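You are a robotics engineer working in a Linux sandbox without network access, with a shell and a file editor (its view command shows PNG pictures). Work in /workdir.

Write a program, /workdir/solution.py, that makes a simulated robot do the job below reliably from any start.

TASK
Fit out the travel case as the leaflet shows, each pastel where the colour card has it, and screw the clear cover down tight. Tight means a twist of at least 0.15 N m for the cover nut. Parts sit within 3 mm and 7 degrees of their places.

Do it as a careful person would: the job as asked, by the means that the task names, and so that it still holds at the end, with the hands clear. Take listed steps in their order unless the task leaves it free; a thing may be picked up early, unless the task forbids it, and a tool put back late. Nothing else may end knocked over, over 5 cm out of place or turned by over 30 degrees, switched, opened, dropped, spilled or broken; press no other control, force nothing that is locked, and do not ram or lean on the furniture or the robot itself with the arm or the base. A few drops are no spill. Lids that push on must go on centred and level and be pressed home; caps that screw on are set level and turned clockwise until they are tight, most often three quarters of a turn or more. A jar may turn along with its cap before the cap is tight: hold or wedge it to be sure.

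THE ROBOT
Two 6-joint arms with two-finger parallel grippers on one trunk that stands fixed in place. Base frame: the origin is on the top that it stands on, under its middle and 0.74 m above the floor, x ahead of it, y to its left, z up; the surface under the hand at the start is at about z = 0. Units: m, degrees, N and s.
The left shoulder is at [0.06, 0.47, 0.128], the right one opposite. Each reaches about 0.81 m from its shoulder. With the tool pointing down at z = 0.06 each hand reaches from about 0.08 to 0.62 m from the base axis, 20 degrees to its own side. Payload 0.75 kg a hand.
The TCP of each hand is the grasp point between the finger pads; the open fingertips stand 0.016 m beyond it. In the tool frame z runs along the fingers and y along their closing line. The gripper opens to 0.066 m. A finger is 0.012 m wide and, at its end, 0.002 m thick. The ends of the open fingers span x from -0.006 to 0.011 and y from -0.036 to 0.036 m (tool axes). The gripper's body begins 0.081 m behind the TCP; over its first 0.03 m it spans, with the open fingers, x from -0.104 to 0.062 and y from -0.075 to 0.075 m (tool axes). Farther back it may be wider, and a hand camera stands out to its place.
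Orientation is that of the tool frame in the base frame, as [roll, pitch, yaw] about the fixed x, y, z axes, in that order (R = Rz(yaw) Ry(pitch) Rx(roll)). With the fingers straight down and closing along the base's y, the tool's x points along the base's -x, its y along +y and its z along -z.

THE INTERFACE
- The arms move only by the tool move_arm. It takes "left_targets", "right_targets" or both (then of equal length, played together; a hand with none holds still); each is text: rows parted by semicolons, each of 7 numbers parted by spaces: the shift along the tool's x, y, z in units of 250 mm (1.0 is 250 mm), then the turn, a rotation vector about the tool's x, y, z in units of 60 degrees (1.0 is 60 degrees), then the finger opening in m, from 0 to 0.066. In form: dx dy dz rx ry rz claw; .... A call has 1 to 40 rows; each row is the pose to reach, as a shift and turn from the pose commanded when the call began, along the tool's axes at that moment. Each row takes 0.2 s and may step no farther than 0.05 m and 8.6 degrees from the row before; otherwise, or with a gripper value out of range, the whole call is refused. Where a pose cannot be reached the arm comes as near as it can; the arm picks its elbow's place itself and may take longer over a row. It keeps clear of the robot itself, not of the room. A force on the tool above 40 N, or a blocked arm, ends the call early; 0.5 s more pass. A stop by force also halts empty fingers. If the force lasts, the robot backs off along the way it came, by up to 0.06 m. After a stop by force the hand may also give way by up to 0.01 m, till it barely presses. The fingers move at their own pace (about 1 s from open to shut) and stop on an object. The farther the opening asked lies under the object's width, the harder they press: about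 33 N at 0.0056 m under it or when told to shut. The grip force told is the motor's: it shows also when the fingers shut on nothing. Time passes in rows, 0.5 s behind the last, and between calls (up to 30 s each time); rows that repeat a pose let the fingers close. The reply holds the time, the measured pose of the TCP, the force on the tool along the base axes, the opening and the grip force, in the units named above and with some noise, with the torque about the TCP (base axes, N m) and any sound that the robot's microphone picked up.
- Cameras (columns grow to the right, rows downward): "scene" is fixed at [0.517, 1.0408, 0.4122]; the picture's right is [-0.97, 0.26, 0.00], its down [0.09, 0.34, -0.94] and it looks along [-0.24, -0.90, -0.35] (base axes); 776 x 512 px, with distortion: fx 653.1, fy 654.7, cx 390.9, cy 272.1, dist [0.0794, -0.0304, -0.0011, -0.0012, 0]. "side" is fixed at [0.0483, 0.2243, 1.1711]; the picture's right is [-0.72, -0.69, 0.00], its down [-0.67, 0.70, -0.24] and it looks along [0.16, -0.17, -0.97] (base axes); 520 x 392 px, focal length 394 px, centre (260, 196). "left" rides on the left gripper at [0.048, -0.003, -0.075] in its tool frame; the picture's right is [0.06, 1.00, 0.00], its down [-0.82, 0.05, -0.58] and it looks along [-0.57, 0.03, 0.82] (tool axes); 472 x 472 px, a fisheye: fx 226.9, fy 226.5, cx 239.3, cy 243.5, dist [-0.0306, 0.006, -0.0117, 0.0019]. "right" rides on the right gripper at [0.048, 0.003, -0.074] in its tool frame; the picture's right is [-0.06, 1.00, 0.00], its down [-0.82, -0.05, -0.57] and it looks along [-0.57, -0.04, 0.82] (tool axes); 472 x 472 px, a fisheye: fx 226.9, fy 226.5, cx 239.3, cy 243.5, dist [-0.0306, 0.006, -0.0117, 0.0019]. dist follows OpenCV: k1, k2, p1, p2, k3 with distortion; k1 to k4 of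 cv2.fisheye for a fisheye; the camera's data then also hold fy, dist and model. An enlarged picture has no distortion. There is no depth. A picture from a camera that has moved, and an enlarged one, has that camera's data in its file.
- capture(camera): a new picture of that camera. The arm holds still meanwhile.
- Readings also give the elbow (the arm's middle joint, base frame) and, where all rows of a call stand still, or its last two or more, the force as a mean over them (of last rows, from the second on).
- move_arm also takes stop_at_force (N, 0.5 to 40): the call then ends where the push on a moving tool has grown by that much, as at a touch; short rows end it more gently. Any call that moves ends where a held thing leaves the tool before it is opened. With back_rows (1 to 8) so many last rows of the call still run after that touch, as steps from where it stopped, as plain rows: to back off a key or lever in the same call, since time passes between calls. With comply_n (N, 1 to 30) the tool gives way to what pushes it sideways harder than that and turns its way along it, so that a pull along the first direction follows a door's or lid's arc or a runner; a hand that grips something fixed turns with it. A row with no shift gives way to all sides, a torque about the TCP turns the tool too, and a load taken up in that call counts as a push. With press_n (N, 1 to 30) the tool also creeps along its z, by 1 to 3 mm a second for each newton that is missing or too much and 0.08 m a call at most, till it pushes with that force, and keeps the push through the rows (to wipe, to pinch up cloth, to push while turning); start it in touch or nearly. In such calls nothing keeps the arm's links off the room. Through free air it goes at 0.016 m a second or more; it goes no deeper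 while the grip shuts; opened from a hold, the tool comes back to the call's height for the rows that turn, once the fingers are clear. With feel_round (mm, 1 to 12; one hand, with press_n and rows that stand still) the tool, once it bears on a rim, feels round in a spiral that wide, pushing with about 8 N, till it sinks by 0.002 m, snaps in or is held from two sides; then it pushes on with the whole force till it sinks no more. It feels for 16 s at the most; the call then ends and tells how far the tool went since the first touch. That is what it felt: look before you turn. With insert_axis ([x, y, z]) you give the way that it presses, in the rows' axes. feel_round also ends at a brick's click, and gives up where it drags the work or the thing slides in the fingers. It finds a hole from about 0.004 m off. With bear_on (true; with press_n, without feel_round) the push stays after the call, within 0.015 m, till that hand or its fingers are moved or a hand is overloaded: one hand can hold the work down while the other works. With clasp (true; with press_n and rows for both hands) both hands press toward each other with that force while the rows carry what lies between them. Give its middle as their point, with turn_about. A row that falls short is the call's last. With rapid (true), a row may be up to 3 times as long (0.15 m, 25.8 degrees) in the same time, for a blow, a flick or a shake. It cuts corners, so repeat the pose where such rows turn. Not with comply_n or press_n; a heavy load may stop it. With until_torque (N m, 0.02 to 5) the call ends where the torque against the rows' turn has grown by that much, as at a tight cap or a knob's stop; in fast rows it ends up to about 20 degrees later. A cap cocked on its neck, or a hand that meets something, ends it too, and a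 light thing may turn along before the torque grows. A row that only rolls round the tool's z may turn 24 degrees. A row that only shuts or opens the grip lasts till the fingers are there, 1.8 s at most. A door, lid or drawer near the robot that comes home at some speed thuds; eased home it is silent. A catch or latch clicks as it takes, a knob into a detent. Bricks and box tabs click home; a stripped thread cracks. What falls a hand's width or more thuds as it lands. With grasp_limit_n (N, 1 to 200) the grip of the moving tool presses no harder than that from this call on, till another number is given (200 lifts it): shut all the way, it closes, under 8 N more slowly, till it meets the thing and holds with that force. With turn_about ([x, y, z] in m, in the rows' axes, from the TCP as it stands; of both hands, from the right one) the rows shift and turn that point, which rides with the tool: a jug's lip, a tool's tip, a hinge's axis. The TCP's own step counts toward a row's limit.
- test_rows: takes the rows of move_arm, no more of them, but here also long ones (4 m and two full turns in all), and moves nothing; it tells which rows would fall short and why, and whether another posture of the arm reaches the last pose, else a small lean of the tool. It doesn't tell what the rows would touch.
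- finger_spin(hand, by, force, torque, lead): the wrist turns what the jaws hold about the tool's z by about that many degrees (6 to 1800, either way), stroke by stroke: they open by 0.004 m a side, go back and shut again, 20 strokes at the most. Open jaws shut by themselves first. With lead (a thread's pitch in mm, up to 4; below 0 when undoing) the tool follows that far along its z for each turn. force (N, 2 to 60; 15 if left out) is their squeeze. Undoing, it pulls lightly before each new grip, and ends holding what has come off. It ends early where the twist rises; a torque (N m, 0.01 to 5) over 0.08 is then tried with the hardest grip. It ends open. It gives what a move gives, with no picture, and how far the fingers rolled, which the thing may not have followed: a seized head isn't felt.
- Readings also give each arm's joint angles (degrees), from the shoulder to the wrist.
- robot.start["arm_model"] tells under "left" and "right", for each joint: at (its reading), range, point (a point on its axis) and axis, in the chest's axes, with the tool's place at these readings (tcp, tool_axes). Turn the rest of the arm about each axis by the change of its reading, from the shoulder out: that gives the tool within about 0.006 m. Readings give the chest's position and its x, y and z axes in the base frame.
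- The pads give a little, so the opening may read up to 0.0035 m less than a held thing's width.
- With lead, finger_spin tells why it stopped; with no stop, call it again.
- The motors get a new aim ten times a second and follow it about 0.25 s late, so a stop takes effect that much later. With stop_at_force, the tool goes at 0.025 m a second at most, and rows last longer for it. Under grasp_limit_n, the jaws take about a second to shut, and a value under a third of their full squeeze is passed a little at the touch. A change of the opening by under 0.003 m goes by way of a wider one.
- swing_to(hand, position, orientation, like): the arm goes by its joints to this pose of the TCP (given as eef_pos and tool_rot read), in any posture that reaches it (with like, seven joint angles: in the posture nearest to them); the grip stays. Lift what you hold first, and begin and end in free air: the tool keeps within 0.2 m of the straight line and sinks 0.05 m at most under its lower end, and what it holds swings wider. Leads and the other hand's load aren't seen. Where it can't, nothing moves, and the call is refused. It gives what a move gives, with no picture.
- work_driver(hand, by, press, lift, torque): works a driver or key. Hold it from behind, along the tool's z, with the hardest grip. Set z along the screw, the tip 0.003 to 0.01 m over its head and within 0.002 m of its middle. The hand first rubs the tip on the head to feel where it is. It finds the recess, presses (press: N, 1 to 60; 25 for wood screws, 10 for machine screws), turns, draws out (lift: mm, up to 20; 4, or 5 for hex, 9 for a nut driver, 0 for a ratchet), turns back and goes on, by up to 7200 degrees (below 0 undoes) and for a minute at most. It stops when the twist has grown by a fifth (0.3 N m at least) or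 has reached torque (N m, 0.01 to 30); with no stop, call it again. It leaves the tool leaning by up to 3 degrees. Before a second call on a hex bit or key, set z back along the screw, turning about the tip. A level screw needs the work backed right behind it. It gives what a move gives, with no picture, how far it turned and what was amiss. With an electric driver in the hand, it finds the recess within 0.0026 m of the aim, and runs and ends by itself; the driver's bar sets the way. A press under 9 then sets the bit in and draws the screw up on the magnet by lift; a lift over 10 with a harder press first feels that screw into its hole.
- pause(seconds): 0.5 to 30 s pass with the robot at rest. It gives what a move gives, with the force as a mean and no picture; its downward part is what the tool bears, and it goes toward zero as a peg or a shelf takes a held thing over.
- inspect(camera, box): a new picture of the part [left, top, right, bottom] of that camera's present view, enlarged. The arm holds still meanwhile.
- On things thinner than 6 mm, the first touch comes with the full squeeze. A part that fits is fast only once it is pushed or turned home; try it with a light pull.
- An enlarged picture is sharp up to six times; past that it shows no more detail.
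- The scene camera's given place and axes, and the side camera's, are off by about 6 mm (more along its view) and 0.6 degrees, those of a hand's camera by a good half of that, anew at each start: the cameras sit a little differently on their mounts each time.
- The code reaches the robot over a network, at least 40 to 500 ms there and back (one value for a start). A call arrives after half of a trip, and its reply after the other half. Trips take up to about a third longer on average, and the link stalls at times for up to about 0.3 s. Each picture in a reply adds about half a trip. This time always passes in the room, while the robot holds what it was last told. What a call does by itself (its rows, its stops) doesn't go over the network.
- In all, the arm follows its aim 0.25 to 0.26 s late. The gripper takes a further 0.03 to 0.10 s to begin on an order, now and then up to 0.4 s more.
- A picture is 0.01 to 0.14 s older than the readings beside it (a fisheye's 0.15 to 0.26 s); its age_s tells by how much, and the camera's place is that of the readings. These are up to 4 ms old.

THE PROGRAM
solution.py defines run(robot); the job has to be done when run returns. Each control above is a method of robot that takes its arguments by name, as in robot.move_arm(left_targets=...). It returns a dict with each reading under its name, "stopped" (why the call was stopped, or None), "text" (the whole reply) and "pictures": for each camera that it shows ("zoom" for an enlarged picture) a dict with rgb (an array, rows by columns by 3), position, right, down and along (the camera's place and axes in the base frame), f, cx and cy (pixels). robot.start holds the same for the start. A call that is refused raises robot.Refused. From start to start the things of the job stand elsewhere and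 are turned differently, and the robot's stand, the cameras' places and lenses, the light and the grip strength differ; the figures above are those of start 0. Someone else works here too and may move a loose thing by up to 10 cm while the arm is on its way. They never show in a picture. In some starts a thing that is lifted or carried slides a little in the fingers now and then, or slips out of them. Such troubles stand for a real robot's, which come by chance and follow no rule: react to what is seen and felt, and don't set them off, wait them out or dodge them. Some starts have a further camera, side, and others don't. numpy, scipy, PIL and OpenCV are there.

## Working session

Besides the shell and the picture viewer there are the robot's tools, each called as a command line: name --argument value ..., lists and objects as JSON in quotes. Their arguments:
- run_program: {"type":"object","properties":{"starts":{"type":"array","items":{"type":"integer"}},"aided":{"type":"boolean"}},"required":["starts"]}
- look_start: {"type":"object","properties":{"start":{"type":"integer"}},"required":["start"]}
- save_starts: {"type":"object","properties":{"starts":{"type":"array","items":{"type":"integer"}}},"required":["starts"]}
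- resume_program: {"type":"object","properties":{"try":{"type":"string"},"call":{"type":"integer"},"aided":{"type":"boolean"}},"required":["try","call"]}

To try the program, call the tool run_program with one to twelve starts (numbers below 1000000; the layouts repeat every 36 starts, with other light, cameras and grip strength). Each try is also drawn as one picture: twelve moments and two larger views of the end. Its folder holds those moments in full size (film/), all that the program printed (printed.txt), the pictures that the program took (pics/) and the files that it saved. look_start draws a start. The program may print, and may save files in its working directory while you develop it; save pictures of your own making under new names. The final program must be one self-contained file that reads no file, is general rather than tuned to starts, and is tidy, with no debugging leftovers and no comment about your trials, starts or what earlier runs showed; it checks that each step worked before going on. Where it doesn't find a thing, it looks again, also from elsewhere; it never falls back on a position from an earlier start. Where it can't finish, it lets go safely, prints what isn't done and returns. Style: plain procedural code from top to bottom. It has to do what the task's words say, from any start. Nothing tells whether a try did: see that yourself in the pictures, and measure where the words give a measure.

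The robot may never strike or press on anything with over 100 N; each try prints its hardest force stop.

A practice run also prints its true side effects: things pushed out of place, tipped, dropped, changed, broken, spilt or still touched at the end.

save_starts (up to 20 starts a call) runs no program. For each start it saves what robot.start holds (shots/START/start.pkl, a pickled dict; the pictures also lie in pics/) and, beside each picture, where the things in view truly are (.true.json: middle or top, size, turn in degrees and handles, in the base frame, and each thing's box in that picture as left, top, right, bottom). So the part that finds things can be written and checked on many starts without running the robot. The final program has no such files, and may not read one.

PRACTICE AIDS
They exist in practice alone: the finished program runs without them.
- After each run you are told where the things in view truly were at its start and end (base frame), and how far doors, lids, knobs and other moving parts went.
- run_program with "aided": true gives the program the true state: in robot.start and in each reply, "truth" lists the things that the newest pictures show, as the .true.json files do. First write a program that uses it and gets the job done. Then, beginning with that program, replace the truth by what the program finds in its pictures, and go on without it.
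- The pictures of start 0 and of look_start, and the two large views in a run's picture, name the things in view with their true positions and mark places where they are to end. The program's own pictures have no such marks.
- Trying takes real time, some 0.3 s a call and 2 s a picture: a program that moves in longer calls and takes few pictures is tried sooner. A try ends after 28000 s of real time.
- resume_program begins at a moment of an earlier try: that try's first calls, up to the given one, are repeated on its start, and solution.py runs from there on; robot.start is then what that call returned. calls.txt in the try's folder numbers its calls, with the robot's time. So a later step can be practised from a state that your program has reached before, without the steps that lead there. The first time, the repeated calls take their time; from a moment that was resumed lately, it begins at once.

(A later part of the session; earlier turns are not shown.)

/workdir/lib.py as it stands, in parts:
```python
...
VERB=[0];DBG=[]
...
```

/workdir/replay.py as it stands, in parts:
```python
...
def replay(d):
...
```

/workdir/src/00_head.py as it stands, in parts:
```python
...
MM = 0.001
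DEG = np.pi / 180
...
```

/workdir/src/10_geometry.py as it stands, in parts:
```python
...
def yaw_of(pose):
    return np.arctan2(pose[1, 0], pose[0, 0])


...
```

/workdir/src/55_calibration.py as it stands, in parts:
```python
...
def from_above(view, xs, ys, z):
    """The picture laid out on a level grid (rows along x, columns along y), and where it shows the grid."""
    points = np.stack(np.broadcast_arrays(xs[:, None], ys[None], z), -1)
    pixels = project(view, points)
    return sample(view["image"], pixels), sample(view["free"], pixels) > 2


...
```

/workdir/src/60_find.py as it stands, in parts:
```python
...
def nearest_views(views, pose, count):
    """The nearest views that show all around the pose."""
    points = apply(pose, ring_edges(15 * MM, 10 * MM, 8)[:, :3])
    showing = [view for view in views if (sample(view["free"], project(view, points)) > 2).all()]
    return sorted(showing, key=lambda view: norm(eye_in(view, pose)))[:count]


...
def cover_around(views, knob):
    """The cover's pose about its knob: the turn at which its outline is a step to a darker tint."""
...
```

run_program --starts '[41001,41114,41227,41340,41453,41566,41679,41792,41905,42018,42131,42244]'

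```text
start 41001: the program ran to its end; ended at 1813 s after 983 calls; force stops 0; side effects: none; picture: runs/046_start41001/film.png
truly, at the start (base frame, m): case divider middle [0.196, 0.1, 0.015], turned 0.0 degrees; case divider middle [0.23, 0.1, 0.015], turned 0.0 degrees; case divider middle [0.264, 0.1, 0.015], turned 0.0 degrees; yellow half stick middle [0.503, -0.091, 0.008], turned -7.0 degrees; orange half stick middle [0.49, -0.405, 0.008], turned -144.0 degrees; red half stick middle [0.504, -0.313, 0.008], turned -179.0 degrees; pink half stick middle [0.436, -0.081, 0.008], turned 180.0 degrees; purple half stick middle [0.126, -0.139, 0.008], turned 14.0 degrees; blue half stick middle [0.248, -0.37, 0.008], turned 18.0 degrees; teal half stick middle [0.051, -0.133, 0.008], turned 25.0 degrees; green half stick middle [0.411, -0.298, 0.012], turned 104.0 degrees; brown half stick middle [0.107, 0.03, 0.008], turned -87.0 degrees; white half stick middle [0.499, 0.123, 0.008], turned 84.0 degrees; grey half stick middle [0.303, -0.116, 0.012], turned 49.0 degrees; black half stick middle [0.322, -0.278, 0.012], turned -179.0 degrees; clear case cover middle [0.324, 0.432, 0.011], turned -159.0 degrees
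truly, at the end (base frame, m): case divider middle [0.384, 0.033, 0.018], turned 90.0 degrees; case divider middle [0.385, 0.099, 0.018], turned 90.0 degrees; case divider middle [0.386, 0.165, 0.018], turned 90.0 degrees; yellow half stick middle [0.421, 0.197, 0.018], turned 90.0 degrees; orange half stick middle [0.386, 0.198, 0.018], turned -90.0 degrees; red half stick middle [0.352, 0.199, 0.018], turned -90.0 degrees; pink half stick middle [0.42, 0.131, 0.018], turned -90.0 degrees; purple half stick middle [0.385, 0.132, 0.018], turned 90.0 degrees; blue half stick middle [0.352, 0.131, 0.018], turned 90.0 degrees; teal half stick middle [0.419, 0.066, 0.018], turned 90.0 degrees; green half stick middle [0.384, 0.067, 0.018], turned -90.0 degrees; brown half stick middle [0.352, 0.066, 0.018], turned -90.0 degrees; white half stick middle [0.418, 0.001, 0.018], turned 90.0 degrees; grey half stick middle [0.385, 0.001, 0.018], turned 89.0 degrees; black half stick middle [0.35, 0.001, 0.018], turned -91.0 degrees; clear case cover middle [0.385, 0.099, 0.041], turned -121.0 degrees

start 41114: the program ran to its end; ended at 1881 s after 915 calls; force stops 0; side effects: none; picture: runs/046_start41114/film.png
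truly, at the start (base frame, m): case divider middle [0.196, 0.0, 0.015], turned 0.0 degrees; case divider middle [0.23, 0.0, 0.015], turned 0.0 degrees; case divider middle [0.264, 0.0, 0.015], turned 0.0 degrees; yellow half stick middle [0.492, -0.309, 0.008], turned 21.0 degrees; orange half stick middle [0.311, -0.373, 0.012], turned 59.0 degrees; red half stick middle [0.126, -0.102, 0.008], turned 1.0 degrees; pink half stick middle [0.353, -0.494, 0.008], turned 165.0 degrees; purple half stick middle [0.261, -0.304, 0.012], turned 171.0 degrees; blue half stick middle [0.109, -0.266, 0.008], turned -2.0 degrees; teal half stick middle [0.274, -0.218, 0.012], turned 115.0 degrees; green half stick middle [0.335, -0.202, 0.012], turned -180.0 degrees; brown half stick middle [0.216, -0.492, 0.008], turned 133.0 degrees; white half stick middle [0.068, -0.097, 0.008], turned 120.0 degrees; grey half stick middle [0.563, -0.45, 0.008], turned 123.0 degrees; black half stick middle [0.492, -0.244, 0.008], turned -44.0 degrees; clear case cover middle [0.326, 0.388, 0.011], turned -169.0 degrees
truly, at the end (base frame, m): case divider middle [0.385, -0.067, 0.018], turned -90.0 degrees; case divider middle [0.385, 0.0, 0.018], turned -90.0 degrees; case divider middle [0.385, 0.065, 0.018], turned 90.0 degrees; yellow half stick middle [0.421, 0.097, 0.018], turned 90.0 degrees; orange half stick middle [0.386, 0.099, 0.018], turned -91.0 degrees; red half stick middle [0.351, 0.099, 0.018], turned -90.0 degrees; pink half stick middle [0.419, 0.032, 0.018], turned -91.0 degrees; purple half stick middle [0.384, 0.031, 0.018], turned -90.0 degrees; blue half stick middle [0.352, 0.032, 0.018], turned 90.0 degrees; teal half stick middle [0.418, -0.035, 0.018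], turned 90.0 degrees; green half stick middle [0.385, -0.033, 0.018], turned -90.0 degrees; brown half stick middle [0.351, -0.033, 0.018], turned 90.0 degrees; white half stick middle [0.418, -0.1, 0.018], turned -90.0 degrees; grey half stick middle [0.385, -0.1, 0.018], turned -90.0 degrees; black half stick middle [0.351, -0.099, 0.018], turned 89.0 degrees; clear case cover middle [0.385, -0.001, 0.041], turned -91.0 degrees

start 41227: the program ran to its end; ended at 1692 s after 899 calls; force stops 0; side effects: none; picture: runs/046_start41227/film.png
truly, at the start (base frame, m): case divider middle [0.196, 0.1, 0.015], turned 0.0 degrees; case divider middle [0.23, 0.1, 0.015], turned 0.0 degrees; case divider middle [0.264, 0.1, 0.015], turned 0.0 degrees; yellow half stick middle [0.276, -0.214, 0.012], turned -25.0 degrees; orange half stick middle [0.429, -0.399, 0.008], turned -158.0 degrees; red half stick middle [0.26, -0.396, 0.008], turned 71.0 degrees; pink half stick middle [0.549, -0.072, 0.008], turned 123.0 degrees; purple half stick middle [0.191, -0.026, 0.008], turned 55.0 degrees; blue half stick middle [0.103, -0.083, 0.008], turned 169.0 degrees; teal half stick middle [0.347, -0.2, 0.012], turned -178.0 degrees; green half stick middle [0.174, -0.106, 0.008], turned -102.0 degrees; brown half stick middle [0.096, -0.214, 0.008], turned 137.0 degrees; white half stick middle [0.465, -0.098, 0.008], turned -113.0 degrees; grey half stick middle [0.145, 0.254, 0.008], turned -156.0 degrees; black half stick middle [0.54, -0.305, 0.008], turned -167.0 degrees; clear case cover middle [0.31, 0.458, 0.011], turned 119.0 degrees
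truly, at the end (base frame, m): case divider middle [0.384, 0.034, 0.018], turned 90.0 degrees; case divider middle [0.385, 0.1, 0.018], turned 90.0 degrees; case divider middle [0.385, 0.166, 0.018], turned 90.0 degrees; yellow half stick middle [0.42, 0.198, 0.018], turned -90.0 degrees; orange half stick middle [0.386, 0.199, 0.018], turned -90.0 degrees; red half stick middle [0.352, 0.199, 0.018], turned 90.0 degrees; pink half stick middle [0.42, 0.132, 0.018], turned 90.0 degrees; purple half stick middle [0.386, 0.132, 0.018], turned 89.0 degrees; blue half stick middle [0.351, 0.133, 0.018], turned 89.0 degrees; teal half stick middle [0.419, 0.067, 0.018], turned 89.0 degrees; green half stick middle [0.384, 0.068, 0.018], turned -91.0 degrees; brown half stick middle [0.351, 0.068, 0.018], turned -90.0 degrees; white half stick middle [0.419, 0.001, 0.018], turned -91.0 degrees; grey half stick middle [0.383, 0.001, 0.018], turned -91.0 degrees; black half stick middle [0.351, 0.001, 0.018], turned -91.0 degrees; clear case cover middle [0.385, 0.099, 0.041], turned 90.0 degrees

start 41340: the program ran to its end; ended at 1767 s after 942 calls; force stops 0; side effects: none; picture: runs/046_start41340/film.png
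truly, at the start (base frame, m): case divider middle [0.196, 0.1, 0.015], turned 0.0 degrees; case divider middle [0.23, 0.1, 0.015], turned 0.0 degrees; case divider middle [0.264, 0.1, 0.015], turned 0.0 degrees; yellow half stick middle [0.135, -0.235, 0.008], turned -141.0 degrees; orange half stick middle [0.215, -0.246, 0.008], turned 78.0 degrees; red half stick middle [0.104, -0.038, 0.008], turned -58.0 degrees; pink half stick middle [0.481, -0.248, 0.008], turned -28.0 degrees; purple half stick middle [0.208, -0.089, 0.008], turned -169.0 degrees; blue half stick middle [0.47, -0.327, 0.008], turned 41.0 degrees; teal half stick middle [0.194, -0.376, 0.008], turned 49.0 degrees; green half stick middle [0.31, -0.378, 0.008], turned 105.0 degrees; brown half stick middle [0.128, 0.065, 0.008], turned -73.0 degrees; white half stick middle [0.394, -0.407, 0.008], turned -66.0 degrees; grey half stick middle [0.486, -0.183, 0.008], turned -50.0 degrees; black half stick middle [0.137, -0.13, 0.008], turned 96.0 degrees; clear case cover middle [0.292, 0.37, 0.011], turned -175.0 degrees
truly, at the end (base frame, m): case divider middle [0.384, 0.034, 0.018], turned 90.0 degrees; case divider middle [0.385, 0.1, 0.018], turned 90.0 degrees; case divider middle [0.385, 0.167, 0.018], turned 90.0 degrees; yellow half stick middle [0.42, 0.198, 0.018], turned -90.0 degrees; orange half stick middle [0.386, 0.2, 0.018], turned 90.0 degrees; red half stick middle [0.351, 0.2, 0.018], turned -91.0 degrees; pink half stick middle [0.419, 0.132, 0.018], turned -90.0 degrees; purple half stick middle [0.385, 0.134, 0.018], turned 90.0 degrees; blue half stick middle [0.351, 0.133, 0.018], turned 90.0 degrees; teal half stick middle [0.419, 0.067, 0.018], turned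 90.0 degrees; green half stick middle [0.385, 0.069, 0.018], turned -91.0 degrees; brown half stick middle [0.351, 0.068, 0.018], turned -90.0 degrees; white half stick middle [0.419, 0.002, 0.018], turned -90.0 degrees; grey half stick middle [0.385, 0.002, 0.018], turned 89.0 degrees; black half stick middle [0.35, 0.002, 0.018], turned 90.0 degrees; clear case cover middle [0.385, 0.101, 0.041], turned -90.0 degrees

start 41453: the program ran to its end; ended at 1787 s after 887 calls; force stops 0; side effects: none; picture: runs/046_start41453/film.png
truly, at the start (base frame, m): case divider middle [0.196, 0.1, 0.015], turned 0.0 degrees; case divider middle [0.23, 0.1, 0.015], turned 0.0 degrees; case divider middle [0.264, 0.1, 0.015], turned 0.0 degrees; yellow half stick middle [0.538, -0.082, 0.008], turned 32.0 degrees; orange half stick middle [0.195, -0.017, 0.008], turned 2.0 degrees; red half stick middle [0.062, -0.081, 0.008], turned 66.0 degrees; pink half stick middle [0.54, -0.143, 0.008], turned 0.0 degrees; purple half stick middle [0.556, -0.201, 0.008], turned 76.0 degrees; blue half stick middle [0.334, -0.078, 0.008], turned -8.0 degrees; teal half stick middle [0.549, -0.323, 0.008], turned -148.0 degrees; green half stick middle [0.287, -0.228, 0.012], turned 23.0 degrees; brown half stick middle [0.179, -0.301, 0.008], turned -26.0 degrees; white half stick middle [0.127, -0.245, 0.008], turned -152.0 degrees; grey half stick middle [0.41, -0.394, 0.008], turned -42.0 degrees; black half stick middle [0.478, -0.39, 0.008], turned -111.0 degrees; clear case cover middle [0.339, 0.476, 0.011], turned 106.0 degrees
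truly, at the end (base frame, m): case divider middle [0.384, 0.035, 0.018], turned 90.0 degrees; case divider middle [0.384, 0.101, 0.018], turned 90.0 degrees; case divider middle [0.385, 0.167, 0.018], turned 90.0 degrees; yellow half stick middle [0.419, 0.199, 0.018], turned 91.0 degrees; orange half stick middle [0.385, 0.2, 0.018], turned -90.0 degrees; red half stick middle [0.351, 0.199, 0.018], turned 90.0 degrees; pink half stick middle [0.419, 0.134, 0.018], turned 90.0 degrees; purple half stick middle [0.384, 0.134, 0.018], turned 90.0 degrees; blue half stick middle [0.351, 0.134, 0.018], turned -90.0 degrees; teal half stick middle [0.418, 0.069, 0.018], turned -90.0 degrees; green half stick middle [0.385, 0.069, 0.018], turned 90.0 degrees; brown half stick middle [0.351, 0.069, 0.018], turned -91.0 degrees; white half stick middle [0.418, 0.001, 0.018], turned -91.0 degrees; grey half stick middle [0.385, 0.002, 0.018], turned 90.0 degrees; black half stick middle [0.35, 0.001, 0.018], turned -90.0 degrees; clear case cover middle [0.384, 0.1, 0.041], turned 89.0 degrees

start 41566: the program ran to its end; ended at 1538 s after 821 calls; force stops 0; side effects: none; picture: runs/046_start41566/film.png
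truly, at the start (base frame, m): case divider middle [0.146, 0.15, 0.015], turned 0.0 degrees; case divider middle [0.18, 0.15, 0.015], turned 0.0 degrees; case divider middle [0.214, 0.15, 0.015], turned 0.0 degrees; yellow half stick middle [0.314, -0.089, 0.012], turned -94.0 degrees; orange half stick middle [0.449, -0.03, 0.008], turned 94.0 degrees; red half stick middle [0.469, 0.078, 0.008], turned -170.0 degrees; pink half stick middle [0.348, -0.346, 0.008], turned 127.0 degrees; purple half stick middle [0.144, 0.009, 0.008], turned -57.0 degrees; blue half stick middle [0.309, -0.148, 0.012], turned -128.0 degrees; teal half stick middle [0.202, -0.353, 0.008], turned 97.0 degrees; green half stick middle [0.156, -0.261, 0.008], turned 177.0 degrees; brown half stick middle [0.078, -0.136, 0.008], turned -56.0 degrees; white half stick middle [0.433, -0.266, 0.008], turned 108.0 degrees; grey half stick middle [0.077, 0.182, 0.008], turned -132.0 degrees; black half stick middle [0.367, -0.209, 0.012], turned 55.0 degrees; clear case cover middle [0.326, 0.531, 0.011], turned -87.0 degrees
truly, at the end (base frame, m): case divider middle [0.334, 0.085, 0.018], turned 90.0 degrees; case divider middle [0.335, 0.151, 0.018], turned 90.0 degrees; case divider middle [0.335, 0.217, 0.018], turned 90.0 degrees; yellow half stick middle [0.368, 0.251, 0.018], turned -90.0 degrees; orange half stick middle [0.334, 0.25, 0.018], turned -91.0 degrees; red half stick middle [0.3, 0.25, 0.018], turned -90.0 degrees; pink half stick middle [0.369, 0.183, 0.018], turned 91.0 degrees; purple half stick middle [0.335, 0.183, 0.018], turned -90.0 degrees; blue half stick middle [0.301, 0.184, 0.018], turned -91.0 degrees; teal half stick middle [0.369, 0.119, 0.018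], turned -91.0 degrees; green half stick middle [0.334, 0.119, 0.018], turned 90.0 degrees; brown half stick middle [0.301, 0.119, 0.018], turned -90.0 degrees; white half stick middle [0.368, 0.053, 0.018], turned 89.0 degrees; grey half stick middle [0.335, 0.053, 0.018], turned -90.0 degrees; black half stick middle [0.3, 0.053, 0.018], turned 90.0 degrees; clear case cover middle [0.335, 0.151, 0.041], turned -90.0 degrees

start 41679: the program ran to its end; ended at 1928 s after 922 calls; force stops 0; side effects: none; picture: runs/046_start41679/film.png
truly, at the start (base frame, m): case divider middle [0.196, 0.1, 0.015], turned 0.0 degrees; case divider middle [0.23, 0.1, 0.015], turned 0.0 degrees; case divider middle [0.264, 0.1, 0.015], turned 0.0 degrees; yellow half stick middle [0.407, -0.13, 0.012], turned 42.0 degrees; orange half stick middle [0.502, -0.203, 0.008], turned -119.0 degrees; red half stick middle [0.118, 0.087, 0.008], turned 174.0 degrees; pink half stick middle [0.508, -0.324, 0.008], turned 85.0 degrees; purple half stick middle [0.167, -0.028, 0.008], turned 120.0 degrees; blue half stick middle [0.354, -0.391, 0.008], turned -116.0 degrees; teal half stick middle [0.253, -0.154, 0.012], turned 97.0 degrees; green half stick middle [0.241, -0.027, 0.008], turned -77.0 degrees; brown half stick middle [0.234, -0.381, 0.008], turned -27.0 degrees; white half stick middle [0.122, -0.245, 0.008], turned 108.0 degrees; grey half stick middle [0.505, 0.095, 0.008], turned 95.0 degrees; black half stick middle [0.411, -0.251, 0.012], turned 171.0 degrees; clear case cover middle [0.383, 0.448, 0.011], turned -97.0 degrees
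truly, at the end (base frame, m): case divider middle [0.384, 0.034, 0.018], turned 90.0 degrees; case divider middle [0.384, 0.099, 0.018], turned 90.0 degrees; case divider middle [0.384, 0.166, 0.018], turned 90.0 degrees; yellow half stick middle [0.419, 0.198, 0.018], turned 91.0 degrees; orange half stick middle [0.385, 0.198, 0.018], turned -90.0 degrees; red half stick middle [0.351, 0.199, 0.018], turned 89.0 degrees; pink half stick middle [0.419, 0.132, 0.018], turned 90.0 degrees; purple half stick middle [0.383, 0.133, 0.018], turned 90.0 degrees; blue half stick middle [0.351, 0.132, 0.018], turned -90.0 degrees; teal half stick middle [0.419, 0.066, 0.018], turned 90.0 degrees; green half stick middle [0.384, 0.067, 0.018], turned -90.0 degrees; brown half stick middle [0.351, 0.068, 0.018], turned -91.0 degrees; white half stick middle [0.419, 0.0, 0.018], turned 90.0 degrees; grey half stick middle [0.384, 0.0, 0.018], turned 90.0 degrees; black half stick middle [0.351, 0.002, 0.018], turned -90.0 degrees; clear case cover middle [0.384, 0.099, 0.041], turned -90.0 degrees

start 41792: the program ran to its end; ended at 1023 s after 639 calls; force stops 0; side effects: none; picture: runs/046_start41792/film.png
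truly, at the start (base frame, m): case divider middle [0.146, 0.15, 0.015], turned 0.0 degrees; case divider middle [0.18, 0.15, 0.015], turned 0.0 degrees; case divider middle [0.214, 0.15, 0.015], turned 0.0 degrees; yellow half stick middle [0.154, 0.0, 0.008], turned -139.0 degrees; orange half stick middle [0.491, 0.057, 0.008], turned 32.0 degrees; red half stick middle [0.251, -0.248, 0.012], turned 18.0 degrees; pink half stick middle [0.316, -0.198, 0.012], turned -124.0 degrees; purple half stick middle [0.305, -0.057, 0.012], turned 0.0 degrees; blue half stick middle [0.177, -0.342, 0.008], turned 54.0 degrees; teal half stick middle [0.224, -0.195, 0.012], turned -119.0 degrees; green half stick middle [0.434, -0.197, 0.008], turned 114.0 degrees; brown half stick middle [0.446, -0.299, 0.008], turned -90.0 degrees; white half stick middle [0.211, -0.085, 0.012], turned -167.0 degrees; grey half stick middle [0.301, -0.36, 0.008], turned -176.0 degrees; black half stick middle [0.024, -0.225, 0.008], turned 137.0 degrees; clear case cover middle [0.215, 0.496, 0.011], turned -86.0 degrees
truly, at the end (base frame, m): case divider middle [0.335, 0.084, 0.018], turned 90.0 degrees; case divider middle [0.335, 0.15, 0.018], turned 90.0 degrees; case divider middle [0.335, 0.216, 0.018], turned 90.0 degrees; yellow half stick middle [0.154, 0.0, 0.008], turned -139.0 degrees; orange half stick middle [0.575, 0.083, 0.008], turned 32.0 degrees; red half stick middle [0.301, 0.248, 0.018], turned 90.0 degrees; pink half stick middle [0.316, -0.198, 0.012], turned -124.0 degrees; purple half stick middle [0.305, -0.057, 0.012], turned 0.0 degrees; blue half stick middle [0.177, -0.342, 0.008], turned 54.0 degrees; teal half stick middle [0.224, -0.195, 0.012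], turned -119.0 degrees; green half stick middle [0.434, -0.197, 0.008], turned 114.0 degrees; brown half stick middle [0.446, -0.299, 0.008], turned -90.0 degrees; white half stick middle [0.211, -0.085, 0.012], turned -167.0 degrees; grey half stick middle [0.301, -0.36, 0.008], turned -176.0 degrees; black half stick middle [0.024, -0.225, 0.008], turned 137.0 degrees; clear case cover middle [0.215, 0.496, 0.011], turned -86.0 degrees
Stopped: no grip takes the pastel to its place. Not done: pastel 2 of bay 1, pastel 3 of bay 1, pastel 1 of bay 2, pastel 2 of bay 2, pastel 3 of bay 2, pastel 1 of bay 3, pastel 2 of bay 3, pastel 3 of bay 3, pastel 1 of bay 4, pastel 2 of bay 4, pastel 3 of bay 4, the cover, nut 1, nut 2.

start 41905: the program ran to its end; ended at 1878 s after 1045 calls; force stops 0; side effects: none; picture: runs/046_start41905/film.png
truly, at the start (base frame, m): case divider middle [0.196, 0.1, 0.015], turned 0.0 degrees; case divider middle [0.23, 0.1, 0.015], turned 0.0 degrees; case divider middle [0.264, 0.1, 0.015], turned 0.0 degrees; yellow half stick middle [0.554, 0.063, 0.008], turned -18.0 degrees; orange half stick middle [0.284, -0.237, 0.012], turned -151.0 degrees; red half stick middle [0.246, -0.044, 0.008], turned 144.0 degrees; pink half stick middle [0.606, -0.328, 0.008], turned -151.0 degrees; purple half stick middle [0.102, -0.026, 0.008], turned -166.0 degrees; blue half stick middle [0.175, -0.269, 0.008], turned -122.0 degrees; teal half stick middle [0.325, -0.44, 0.008], turned -154.0 degrees; green half stick middle [0.184, -0.002, 0.008], turned 83.0 degrees; brown half stick middle [0.394, -0.123, 0.012], turned 98.0 degrees; white half stick middle [0.501, -0.237, 0.008], turned 37.0 degrees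; grey half stick middle [0.402, -0.419, 0.008], turned -173.0 degrees; black half stick middle [0.296, -0.162, 0.012], turned 175.0 degrees; clear case cover middle [0.342, 0.371, 0.011], turned 0.0 degrees
truly, at the end (base frame, m): case divider middle [0.386, 0.033, 0.018], turned 90.0 degrees; case divider middle [0.387, 0.099, 0.018], turned 90.0 degrees; case divider middle [0.386, 0.166, 0.018], turned 90.0 degrees; yellow half stick middle [0.42, 0.198, 0.018], turned 89.0 degrees; orange half stick middle [0.386, 0.199, 0.018], turned -90.0 degrees; red half stick middle [0.353, 0.197, 0.018], turned 90.0 degrees; pink half stick middle [0.421, 0.132, 0.018], turned -90.0 degrees; purple half stick middle [0.386, 0.133, 0.018], turned 90.0 degrees; blue half stick middle [0.352, 0.132, 0.018], turned -90.0 degrees; teal half stick middle [0.421, 0.065, 0.018], turned -90.0 degrees; green half stick middle [0.387, 0.066, 0.018], turned 90.0 degrees; brown half stick middle [0.352, 0.066, 0.018], turned 91.0 degrees; white half stick middle [0.42, 0.001, 0.018], turned 90.0 degrees; grey half stick middle [0.387, 0.001, 0.018], turned -90.0 degrees; black half stick middle [0.352, 0.001, 0.018], turned -90.0 degrees; clear case cover middle [0.386, 0.098, 0.041], turned 90.0 degrees

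start 42018: the program ran to its end; ended at 1675 s after 851 calls; force stops 0; side effects: none; picture: runs/046_start42018/film.png
truly, at the start (base frame, m): case divider middle [0.196, 0.0, 0.015], turned 0.0 degrees; case divider middle [0.23, 0.0, 0.015], turned 0.0 degrees; case divider middle [0.264, 0.0, 0.015], turned 0.0 degrees; yellow half stick middle [0.425, -0.325, 0.012], turned -77.0 degrees; orange half stick middle [0.421, -0.524, 0.008], turned -35.0 degrees; red half stick middle [0.204, -0.145, 0.008], turned 17.0 degrees; pink half stick middle [0.512, -0.176, 0.008], turned 42.0 degrees; purple half stick middle [0.358, -0.404, 0.012], turned -105.0 degrees; blue half stick middle [0.526, -0.254, 0.008], turned -90.0 degrees; teal half stick middle [0.539, -0.465, 0.008], turned 98.0 degrees; green half stick middle [0.501, -0.351, 0.008], turned 111.0 degrees; brown half stick middle [0.174, -0.204, 0.008], turned 93.0 degrees; white half stick middle [0.381, -0.249, 0.012], turned -88.0 degrees; grey half stick middle [0.371, -0.312, 0.012], turned -74.0 degrees; black half stick middle [0.264, -0.404, 0.012], turned 80.0 degrees; clear case cover middle [0.268, 0.294, 0.011], turned 168.0 degrees
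truly, at the end (base frame, m): case divider middle [0.384, -0.066, 0.018], turned -90.0 degrees; case divider middle [0.384, 0.0, 0.018], turned 90.0 degrees; case divider middle [0.385, 0.065, 0.018], turned 90.0 degrees; yellow half stick middle [0.419, 0.098, 0.018], turned -90.0 degrees; orange half stick middle [0.385, 0.099, 0.018], turned -91.0 degrees; red half stick middle [0.35, 0.1, 0.018], turned -90.0 degrees; pink half stick middle [0.419, 0.033, 0.018], turned 89.0 degrees; purple half stick middle [0.385, 0.033, 0.018], turned -91.0 degrees; blue half stick middle [0.351, 0.034, 0.018], turned -90.0 degrees; teal half stick middle [0.419, -0.033, 0.018], turned 89.0 degrees; green half stick middle [0.385, -0.033, 0.018], turned -90.0 degrees; brown half stick middle [0.351, -0.032, 0.018], turned 90.0 degrees; white half stick middle [0.418, -0.099, 0.018], turned -90.0 degrees; grey half stick middle [0.384, -0.099, 0.018], turned -90.0 degrees; black half stick middle [0.35, -0.099, 0.018], turned 90.0 degrees; clear case cover middle [0.384, 0.0, 0.041], turned -91.0 degrees

start 42131: the program ran to its end; ended at 1896 s after 951 calls; force stops 0; side effects: none; picture: runs/046_start42131/film.png
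truly, at the start (base frame, m): case divider middle [0.196, 0.15, 0.015], turned 0.0 degrees; case divider middle [0.23, 0.15, 0.015], turned 0.0 degrees; case divider middle [0.264, 0.15, 0.015], turned 0.0 degrees; yellow half stick middle [0.245, -0.32, 0.008], turned 178.0 degrees; orange half stick middle [0.359, -0.073, 0.012], turned -123.0 degrees; red half stick middle [0.292, -0.125, 0.012], turned -74.0 degrees; pink half stick middle [0.154, -0.095, 0.008], turned 2.0 degrees; purple half stick middle [0.237, 0.0, 0.008], turned -134.0 degrees; blue half stick middle [0.515, -0.127, 0.008], turned 91.0 degrees; teal half stick middle [0.383, -0.163, 0.012], turned 176.0 degrees; green half stick middle [0.285, -0.19, 0.012], turned -111.0 degrees; brown half stick middle [0.499, -0.067, 0.008], turned -36.0 degrees; white half stick middle [0.52, 0.05, 0.008], turned -74.0 degrees; grey half stick middle [0.176, 0.013, 0.008], turned -60.0 degrees; black half stick middle [0.334, -0.332, 0.008], turned -129.0 degrees; clear case cover middle [0.302, 0.505, 0.011], turned -21.0 degrees
truly, at the end (base frame, m): case divider middle [0.384, 0.085, 0.018], turned 90.0 degrees; case divider middle [0.384, 0.151, 0.018], turned 90.0 degrees; case divider middle [0.384, 0.217, 0.018], turned 90.0 degrees; yellow half stick middle [0.419, 0.249, 0.018], turned -90.0 degrees; orange half stick middle [0.385, 0.25, 0.018], turned -90.0 degrees; red half stick middle [0.35, 0.25, 0.018], turned 91.0 degrees; pink half stick middle [0.418, 0.184, 0.018], turned 91.0 degrees; purple half stick middle [0.385, 0.183, 0.018], turned -90.0 degrees; blue half stick middle [0.351, 0.183, 0.018], turned 90.0 degrees; teal half stick middle [0.418, 0.117, 0.018], turned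 -90.0 degrees; green half stick middle [0.384, 0.117, 0.018], turned -90.0 degrees; brown half stick middle [0.35, 0.118, 0.018], turned 90.0 degrees; white half stick middle [0.418, 0.053, 0.018], turned -90.0 degrees; grey half stick middle [0.384, 0.051, 0.018], turned -91.0 degrees; black half stick middle [0.35, 0.053, 0.018], turned -90.0 degrees; clear case cover middle [0.385, 0.15, 0.041], turned -90.0 degrees

start 42244: the program ran to its end; ended at 1693 s after 905 calls; force stops 0; side effects: none; picture: runs/046_start42244/film.png
truly, at the start (base frame, m): case divider middle [0.196, 0.1, 0.015], turned 0.0 degrees; case divider middle [0.23, 0.1, 0.015], turned 0.0 degrees; case divider middle [0.264, 0.1, 0.015], turned 0.0 degrees; yellow half stick middle [0.272, -0.389, 0.008], turned -137.0 degrees; orange half stick middle [0.288, -0.131, 0.012], turned 95.0 degrees; red half stick middle [0.565, -0.359, 0.008], turned -131.0 degrees; pink half stick middle [0.513, 0.008, 0.008], turned 64.0 degrees; purple half stick middle [0.097, -0.169, 0.008], turned -114.0 degrees; blue half stick middle [0.408, -0.28, 0.012], turned 160.0 degrees; teal half stick middle [0.558, -0.298, 0.008], turned -175.0 degrees; green half stick middle [0.41, -0.227, 0.012], turned -15.0 degrees; brown half stick middle [0.513, -0.124, 0.008], turned 109.0 degrees; white half stick middle [0.079, -0.085, 0.008], turned 72.0 degrees; grey half stick middle [0.148, 0.0, 0.008], turned -169.0 degrees; black half stick middle [0.282, -0.19, 0.012], turned 10.0 degrees; clear case cover middle [0.324, 0.479, 0.011], turned 24.0 degrees
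truly, at the end (base frame, m): case divider middle [0.385, 0.034, 0.018], turned 90.0 degrees; case divider middle [0.385, 0.099, 0.018], turned 90.0 degrees; case divider middle [0.384, 0.166, 0.018], turned 90.0 degrees; yellow half stick middle [0.418, 0.199, 0.018], turned -90.0 degrees; orange half stick middle [0.384, 0.198, 0.018], turned -90.0 degrees; red half stick middle [0.35, 0.198, 0.018], turned -90.0 degrees; pink half stick middle [0.419, 0.132, 0.018], turned 90.0 degrees; purple half stick middle [0.384, 0.132, 0.018], turned -90.0 degrees; blue half stick middle [0.351, 0.133, 0.018], turned 90.0 degrees; teal half stick middle [0.418, 0.067, 0.018], turned -91.0 degrees; green half stick middle [0.384, 0.066, 0.018], turned -90.0 degrees; brown half stick middle [0.351, 0.066, 0.018], turned 90.0 degrees; white half stick middle [0.42, 0.002, 0.018], turned 89.0 degrees; grey half stick middle [0.385, 0.002, 0.018], turned -90.0 degrees; black half stick middle [0.351, -0.001, 0.018], turned 91.0 degrees; clear case cover middle [0.385, 0.099, 0.041], turned 90.0 degrees
```

View /workdir/runs/046_start41001/film.png

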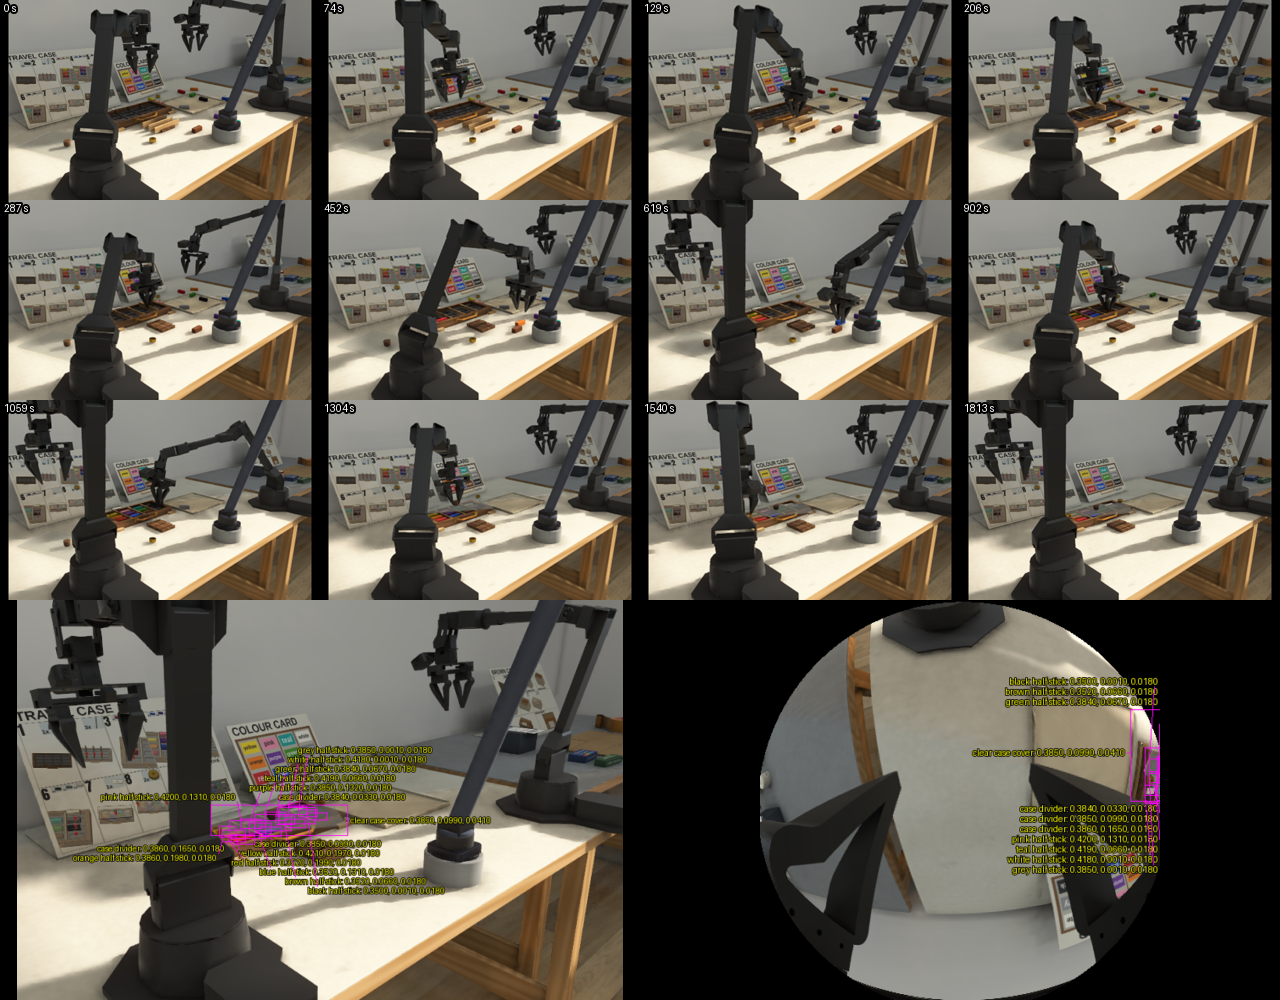

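View /workdir/runs/046_start41792/film.png

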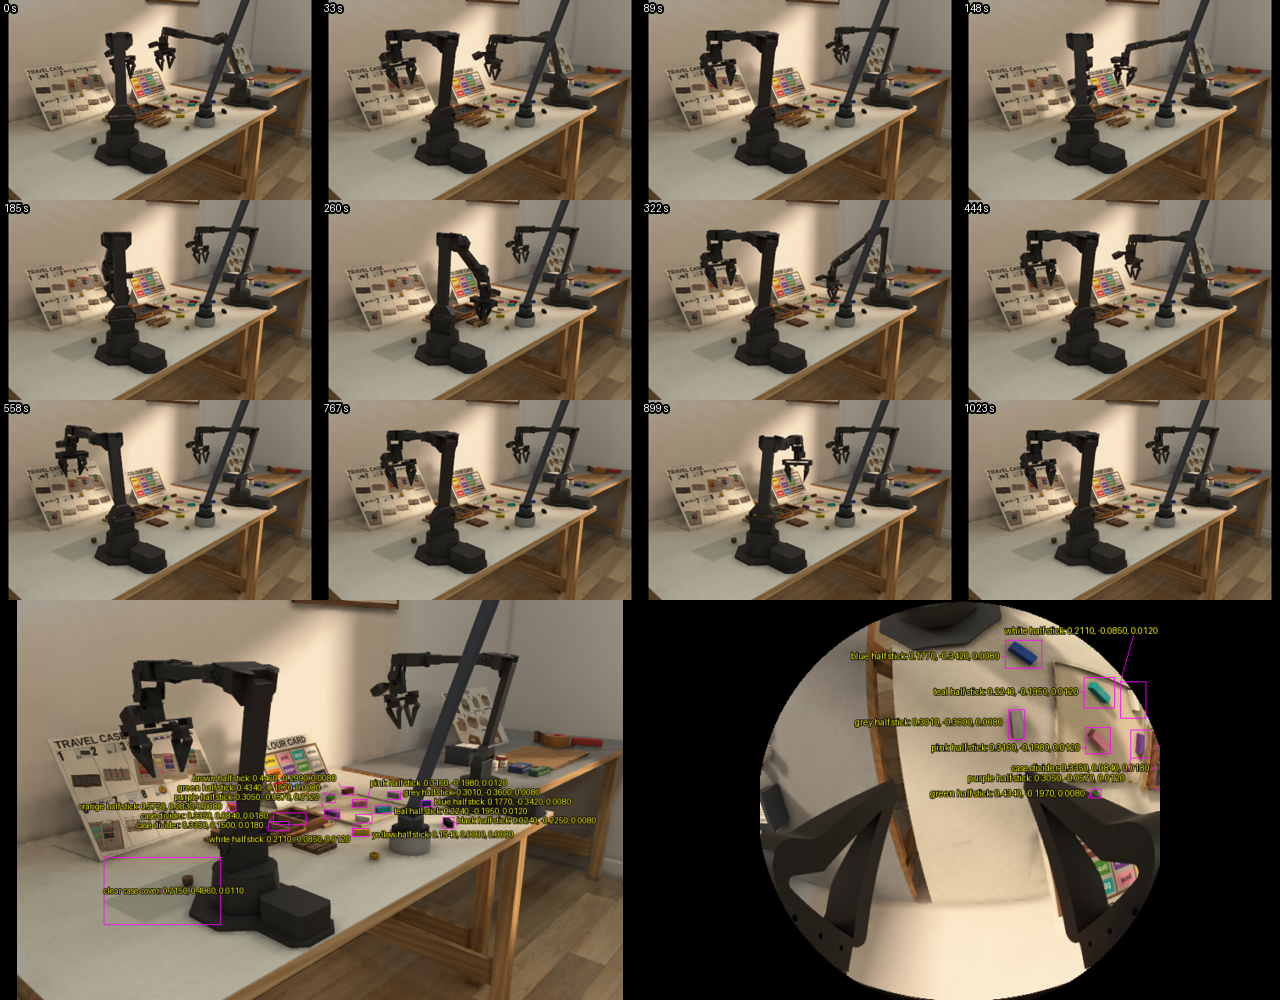

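```bash
cd /workdir; cat replay.py; sed -n 140,290p src/60_find.py
```

```text
from lib import *
import lib,json
from PIL import Image
def camT(p):
    T=shift(*p['position']);T[:3,:3]=Rotation.from_matrix(np.c_[p['right'],p['down'],p['along']]).as_matrix();return T
def replay(d):
    s=d.split('start')[1];st=pickle.load(open(f'shots/{s}/start.pkl','rb'))
    w={"arms":[new_arm(n,None) for n in('left','right')],"to do":list_places(),"fitted":{},"vacant":[]}
    M={h:inv(rd(st,h))@camT(st['pictures'][h]) for h in('left','right')}
    P=sorted((int(os.path.basename(f).split('_')[0]),f) for f in glob.glob(d+'/pics/*.png') if 'zoom' not in f)[4:]
    def view(k,width=.066):
        f=dict(P)[k];h=f.split('_')[-1][:-4];p=json.load(open(f[:-3]+'json'));p['rgb']=np.array(Image.open(f).convert('RGB'))
        a=w['arms'][h=='right'];a['reading']=camT(p)@inv(M[h]);a['width']=width;return new_view(a,p)
    ks=[k for k,_ in P];it=iter(ks[16:22]);lib.travel=lambda *a:None;lib.look=lambda a:view(next(it))
    V=survey(w,[view(k) for k in ks[:16]]);take_stock(w,V);DBG.clear()
    t=''.join(f.split('_')[-1][0] for _,f in P);import re
    S=[ks[m.start():m.end()] for m in re.finditer('l'*8+'r'*8,t)]
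    return w,V,view,S
def sharpness(views, edges, pose):
    """How strong the pictures' edges are where these edges lie."""
    gradient = np.concatenate([edge_profiles(view, edges, pose, 1)[0] for view in views])
    return np.minimum(norm(gradient, axis=2).max(1), 40).sum() / (len(gradient) + 100)


def find_boards(views):
    """The colour card and the leaflet, each as its pose, width and height."""
    card = find_board(views, -0.15, *CARD)
    fields = [(up - 16, up + 16, across - 28, across + 28) for up, across in CARD_FIELDS] + [(38, 177.5, -141.7, 141.7)]
    edges = np.concatenate([box_edges(boxes_mm((*field, -0.1, 0, 1)), 12 * MM) for field in fields])
    facing = facing_views(views, card)[:4]
    fits = [fit_pose(facing, lambda eye: edges, card @ shift(y=y), spread([3, 10, 3], [1.5, 0.3, 1]), (14, 5))
            for y in np.arange(-115, 116, 23) * MM]
    fit = max(fits, key=lambda fit: sharpness(facing, edges, fit["pose"]))
    dbg("card shares", np.array([fit["share"] for fit in fits]))  #D
    dbg_fit("card", facing_views(views, card)[:1], lambda eye: edges, fit, card)  #D
    views = [masked(view, [apply(fit["pose"], edges[:, :3] * [1.25, 1.1, 1])]) for view in views]
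    return [(fit["pose"], *CARD), (find_board(views, 0.3, *LEAFLET), *LEAFLET)]


def facing_views(views, card):
    """The views in the order of how well they show the card."""
    ups, acrosses = np.linspace(0.04, 0.18, 9), np.linspace(-0.14, 0.14, 15)
    return sorted(views, key=lambda view: -board_prints([view], card, ups, acrosses)[1].mean() / norm(eye_in(view, card)) ** 0.3)


def read_field(views, card, up, across):
    """A field's colour as a share of that of the paper, and its lettering, from -1 for dark to 1 for light."""
    acrosses = np.linspace(across - 22, across + 22, 30) * MM
    strips = (up + np.array([-11, -10, 10, 11]), up + np.array([-4, -2, 0, 2]), np.linspace(9, 32, 8))
    readings = []
    for view in views:
        prints = [board_prints([view], card, ups * MM, acrosses) for ups in strips]
        if all(seen.mean() > 0.25 for _, seen in prints):
            field, word, paper = (image[seen > 0] for image, seen in prints)
            colour = np.median(field, 0)
            readings.append([*colour / np.percentile(paper, 80, axis=0), np.tanh(25 * np.log(word.mean() / colour.mean()))])
    if not readings:
        raise Trouble("the colour card can't be read")
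    return np.median(readings, 0)


def hues(colours):
    """The direction in which each colour departs from grey. Glare pales a colour, but hardly turns this."""
    excess = colours / colours.mean(1, keepdims=True) - 1
    return excess / np.hypot(norm(excess, axis=1, keepdims=True), 0.1)


def read_card(views, card):
    """The pastel's tint that each field of the card stands for."""
    readings = np.array([read_field(views, card, *field) for field in CARD_FIELDS])
    colours, lettering, tints = readings[:, :3], readings[:, 3:], np.array([*PASTEL_TINTS.values()])
    unlike = unlikeness(colours, tints)
    other_hue = norm(hues(colours)[:, None] - hues(tints), axis=2)
    other_lettering = lettering - [-1 if name in DARK_LETTERED else 1 for name in PASTEL_TINTS]
    fields, chosen = linear_sum_assignment(unlike ** 2 + (0.5 * other_hue) ** 2 + (0.3 * other_lettering) ** 2)
    dbg("CARD", unlike[fields, chosen], chosen)  #D
    if unlike[fields, chosen].max() > 0.5:
        raise Trouble("the card's colours are unclear")
    return tints[chosen]


def open_table(world, margin):
    """Which cells of the table lie so far from the fixtures."""
    points = grid(TABLE_X, TABLE_Y)
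    fixtures = [(world["case"], (0.082, 0.161, 1)), (world["case"] @ shift(-0.08), (0.008, 0.036, 1))]
    fixtures += [(flat(*pose[:2, 3], 0, yaw_of(pose)) @ shift(0.2), (0.2, width / 2, 1)) for pose, width, _ in world["boards"]]
    fixtures += [(world["rack"], (0.035, 0.044, 1))] if "rack" in world else []
    fixtures += [(shift(*arm["shoulder"]) @ shift(-0.1), (0.17, 0.085, 1)) for arm in world["arms"]]
    return np.all([outside(pose, half, points) > margin for pose, half in fixtures], 0) & (norm(points, axis=-1) > 0.055)


def fit_boxes(views, boxes, found):
    """The best fit of a body on the table, from any of these matches."""
    edges, doubt = box_edges(boxes, 4 * MM), spread([6, 6, 0.2], [0.05, 0.05, 3])
    fits = [fit_pose(nearest_views(views, pose, 4), lambda eye: unhidden(edges, boxes, eye), pose, doubt, (9, 3))
            for _, pose in found if nearest_views(views, pose, 1)]
    dbg("boxes", [round(float(fit["share"]), 2) for fit in fits])  #D
    if not fits:
        raise Trouble("the rack or the tray is not in sight")
    return level(max(fits, key=lambda fit: fit["share"])["pose"], 0)


def find_rack(world, views):
    """The rack, by the tops of its three dividers."""
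    lines = np.concatenate([outline("divider") + [0, y, 0] for y in ROW_X])
    poses = matches(edge_map(views, 26 * MM), open_table(world, 35 * MM), lines, range(0, 180, 6), 2)
    return fit_boxes(views, np.r_[solid("rack"), boxes_mm(*[(-63, 63, y - 2.5, y + 2.5, 4, 26.6, 2) for y in ROW_X / MM])], poses)


def find_tray(world, views):
    return fit_boxes(views, TRAY_BOXES, matches(edge_map(views, 11 * MM), open_table(world, 0.1), outline("tray"), range(-20, 21, 2), 2))


def cover_around(views, knob):
    """The cover's pose about its knob: the turn at which its outline is a step to a darker tint."""
    outline = box_edges(solid("cover"), 4 * MM)
    outline = outline[outline[:, 2] < MM, :3]
    outward = np.sign(outline) * (abs(outline) > SIZE["cover"] / 2) * 3 * MM
    poses = [flat(*knob[:3, 3], yaw) for yaw in np.arange(0, 180, 0.5) * DEG]
    score = 0
    for view in views:
        pixels = [project(view, np.array([apply(pose, outline + side * outward + [0, 0, 1.5 * MM]) for pose in poses])) for side in (1, -1)]
        seen = np.all([sample(view["free"], part) > 2 for part in pixels], 0)
        outer, inner = (np.log(sample(view["image"], part)[..., 0] + 5) for part in pixels)
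        score = score + (seen * np.interp(outer - inner, (-0.3, -0.06, 0.06, 0.2, 0.4), (0, -1, 1, 1, 0))).sum(1)
    dbg("cover score", round(score.max()), round(np.roll(score, -score.argmax())[40:-40].max()))  #D
    return poses[score.argmax()]


def in_case(world, pose):
    return outside(world["case"], (0.069, 0.148, 1), pose[:3, 3]) < 0


def floor_under(world, pose):
    return TRAY_FLOOR if outside(world["tray"], SIZE["tray"] * [0.5, 0.5, 9], pose[:3, 3]) < 0 else 0.0


def recognise(views, kind, expected, doubt):
    """What the views show of a thing of this kind near the pose: its pose, its colour and the evidence for it.
    As its top may glint, the view that shows it best counts."""
    fit = fit_pose(views, SHAPE[kind], expected, doubt, (8, 3))
    thing = {"kind": kind, "pose": fit["pose"], "evidence": -1}
    for view in views if len(views) == 1 and fit["count"] > 20 else nearest_views(views, fit["pose"], 2):
        colour = tint(view, fit["pose"], MARK[kind])
        unlike = {"pastel": unlikeness(colour, [*PASTEL_TINTS.values()]).min(), "cover": unlikeness(colour, KNOB_TINT).min(),
                  "nut": norm(colour / colour[0] - NUT_TINT), "divider": 0}[kind]
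        distinct = contrast(view, fit["pose"], MARK[kind]) + min(0.5 * norm(colour - 1) - 0.3, 0)
        evidence = fit["share"] + distinct - 2 * max(unlike - 0.17, 0)
        if evidence > thing["evidence"]:
            thing.update(colour=colour, evidence=evidence)
    return thing


def find_loose(world, views, kind):
    """All that looks like a thing of this kind on the open table."""
    mark = MARK[kind]
    degrees = range(0, 180, 12) if kind == "pastel" else [0]
    found = []
    for score, pose in matches(edge_map(views, SIZE[mark][2] + MM), open_table(world, 6 * MM), outline(mark), degrees, 20):
        if score > 0.5 and nearest_views(views, pose, 1):
            thing = recognise(nearest_views(views, pose, 2), kind, level(pose, floor_under(world, pose)), spread([3, 3, 1], [0.1, 0.1, 8]))
            found.append({**thing, "evidence": thing["evidence"] + 2 * (score - 0.7)})
    return [thing for thing in found if thing["evidence"] > 0.5]
```

save_starts --starts '[41001,41792]'

```text
shots/41001: start.pkl, pics/000_scene.true.json, pics/000_right.true.json, pics/000_left.true.json, pics/000_side.true.json
shots/41792: start.pkl, pics/000_scene.true.json, pics/000_right.true.json, pics/000_left.true.json, pics/000_side.true.json
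```

```bash
cd /workdir && cat > t79.py <<'E'
from replay import *
w,V,view,S=replay('runs/046_start41001');print([s[0] for s in S]);VERB[0]=0
c=[t for t in w['loose'] if t['kind']=='cover'][0];print(c['pose'][:3,3],yaw_of(c['pose'])/DEG)
VERB[0]=1
T=[]
for s in S:
    V=[view(k) for k in s];vs=nearest_views(V,c['pose'],6);print(s[0],yaw_of(cover_around(vs,c['pose']))/DEG)
V=[view(k) for k in S[0]]
for v in nearest_views(V,c['pose'],6):
    im,seen=from_above(v,c['pose'][0,3]+np.arange(-200,200)*MM,c['pose'][1,3]+np.arange(-200,200)*MM,.0015);T.append(np.uint8(im*seen[...,None]))
cv2.imwrite('o.png',np.vstack([np.hstack(T[i:i+3]) for i in range(0,len(T),3)])[...,::-1])
E
python3 t79.py; awk '$2>1150' runs/046_start41001/calls.txt | head -3 | cut -c1-200; ls runs/046_start41001/pics/*zoom.png | sed 's/.*\///' | tr '\n' ' '
```

```text
[5, 672]
[ 0.32  0.44 -0.  ] 19.5
cover score 177 138
5 19.5
cover score 153 138
672 52.5
651 1155.4 s move_arm
652 1155.5 s capture
653 1157.3 s move_arm
081_zoom.png 082_zoom.png 126_zoom.png 127_zoom.png 168_zoom.png 169_zoom.png 783_zoom.png 787_zoom.png 802_zoom.png 818_zoom.png 835_zoom.png 860_zoom.png 873_zoom.png 949_zoom.png 961_zoom.png Traceback (most recent call last):
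  File "/workdir/t79.py", line 11, in <module>
    cv2.imwrite('o.png',np.vstack([np.hstack(T[i:i+3]) for i in range(0,len(T),3)])[...,::-1])
                        ~~~~~~~~~^^^^^^^^^^^^^^^^^^^^^^^^^^^^^^^^^^^^^^^^^^^^^^^^^^
    return _nx.concatenate(arrs, 0, dtype=dtype, casting=casting)
           ~~~~~~~~~~~~~~~^^^^^^^^^^^^^^^^^^^^^^^^^^^^^^^^^^^^^^^
ValueError: all the input array dimensions except for the concatenation axis must match exactly, but along dimension 1, the array at index 0 has size 1200 and the array at index 1 has size 800
```

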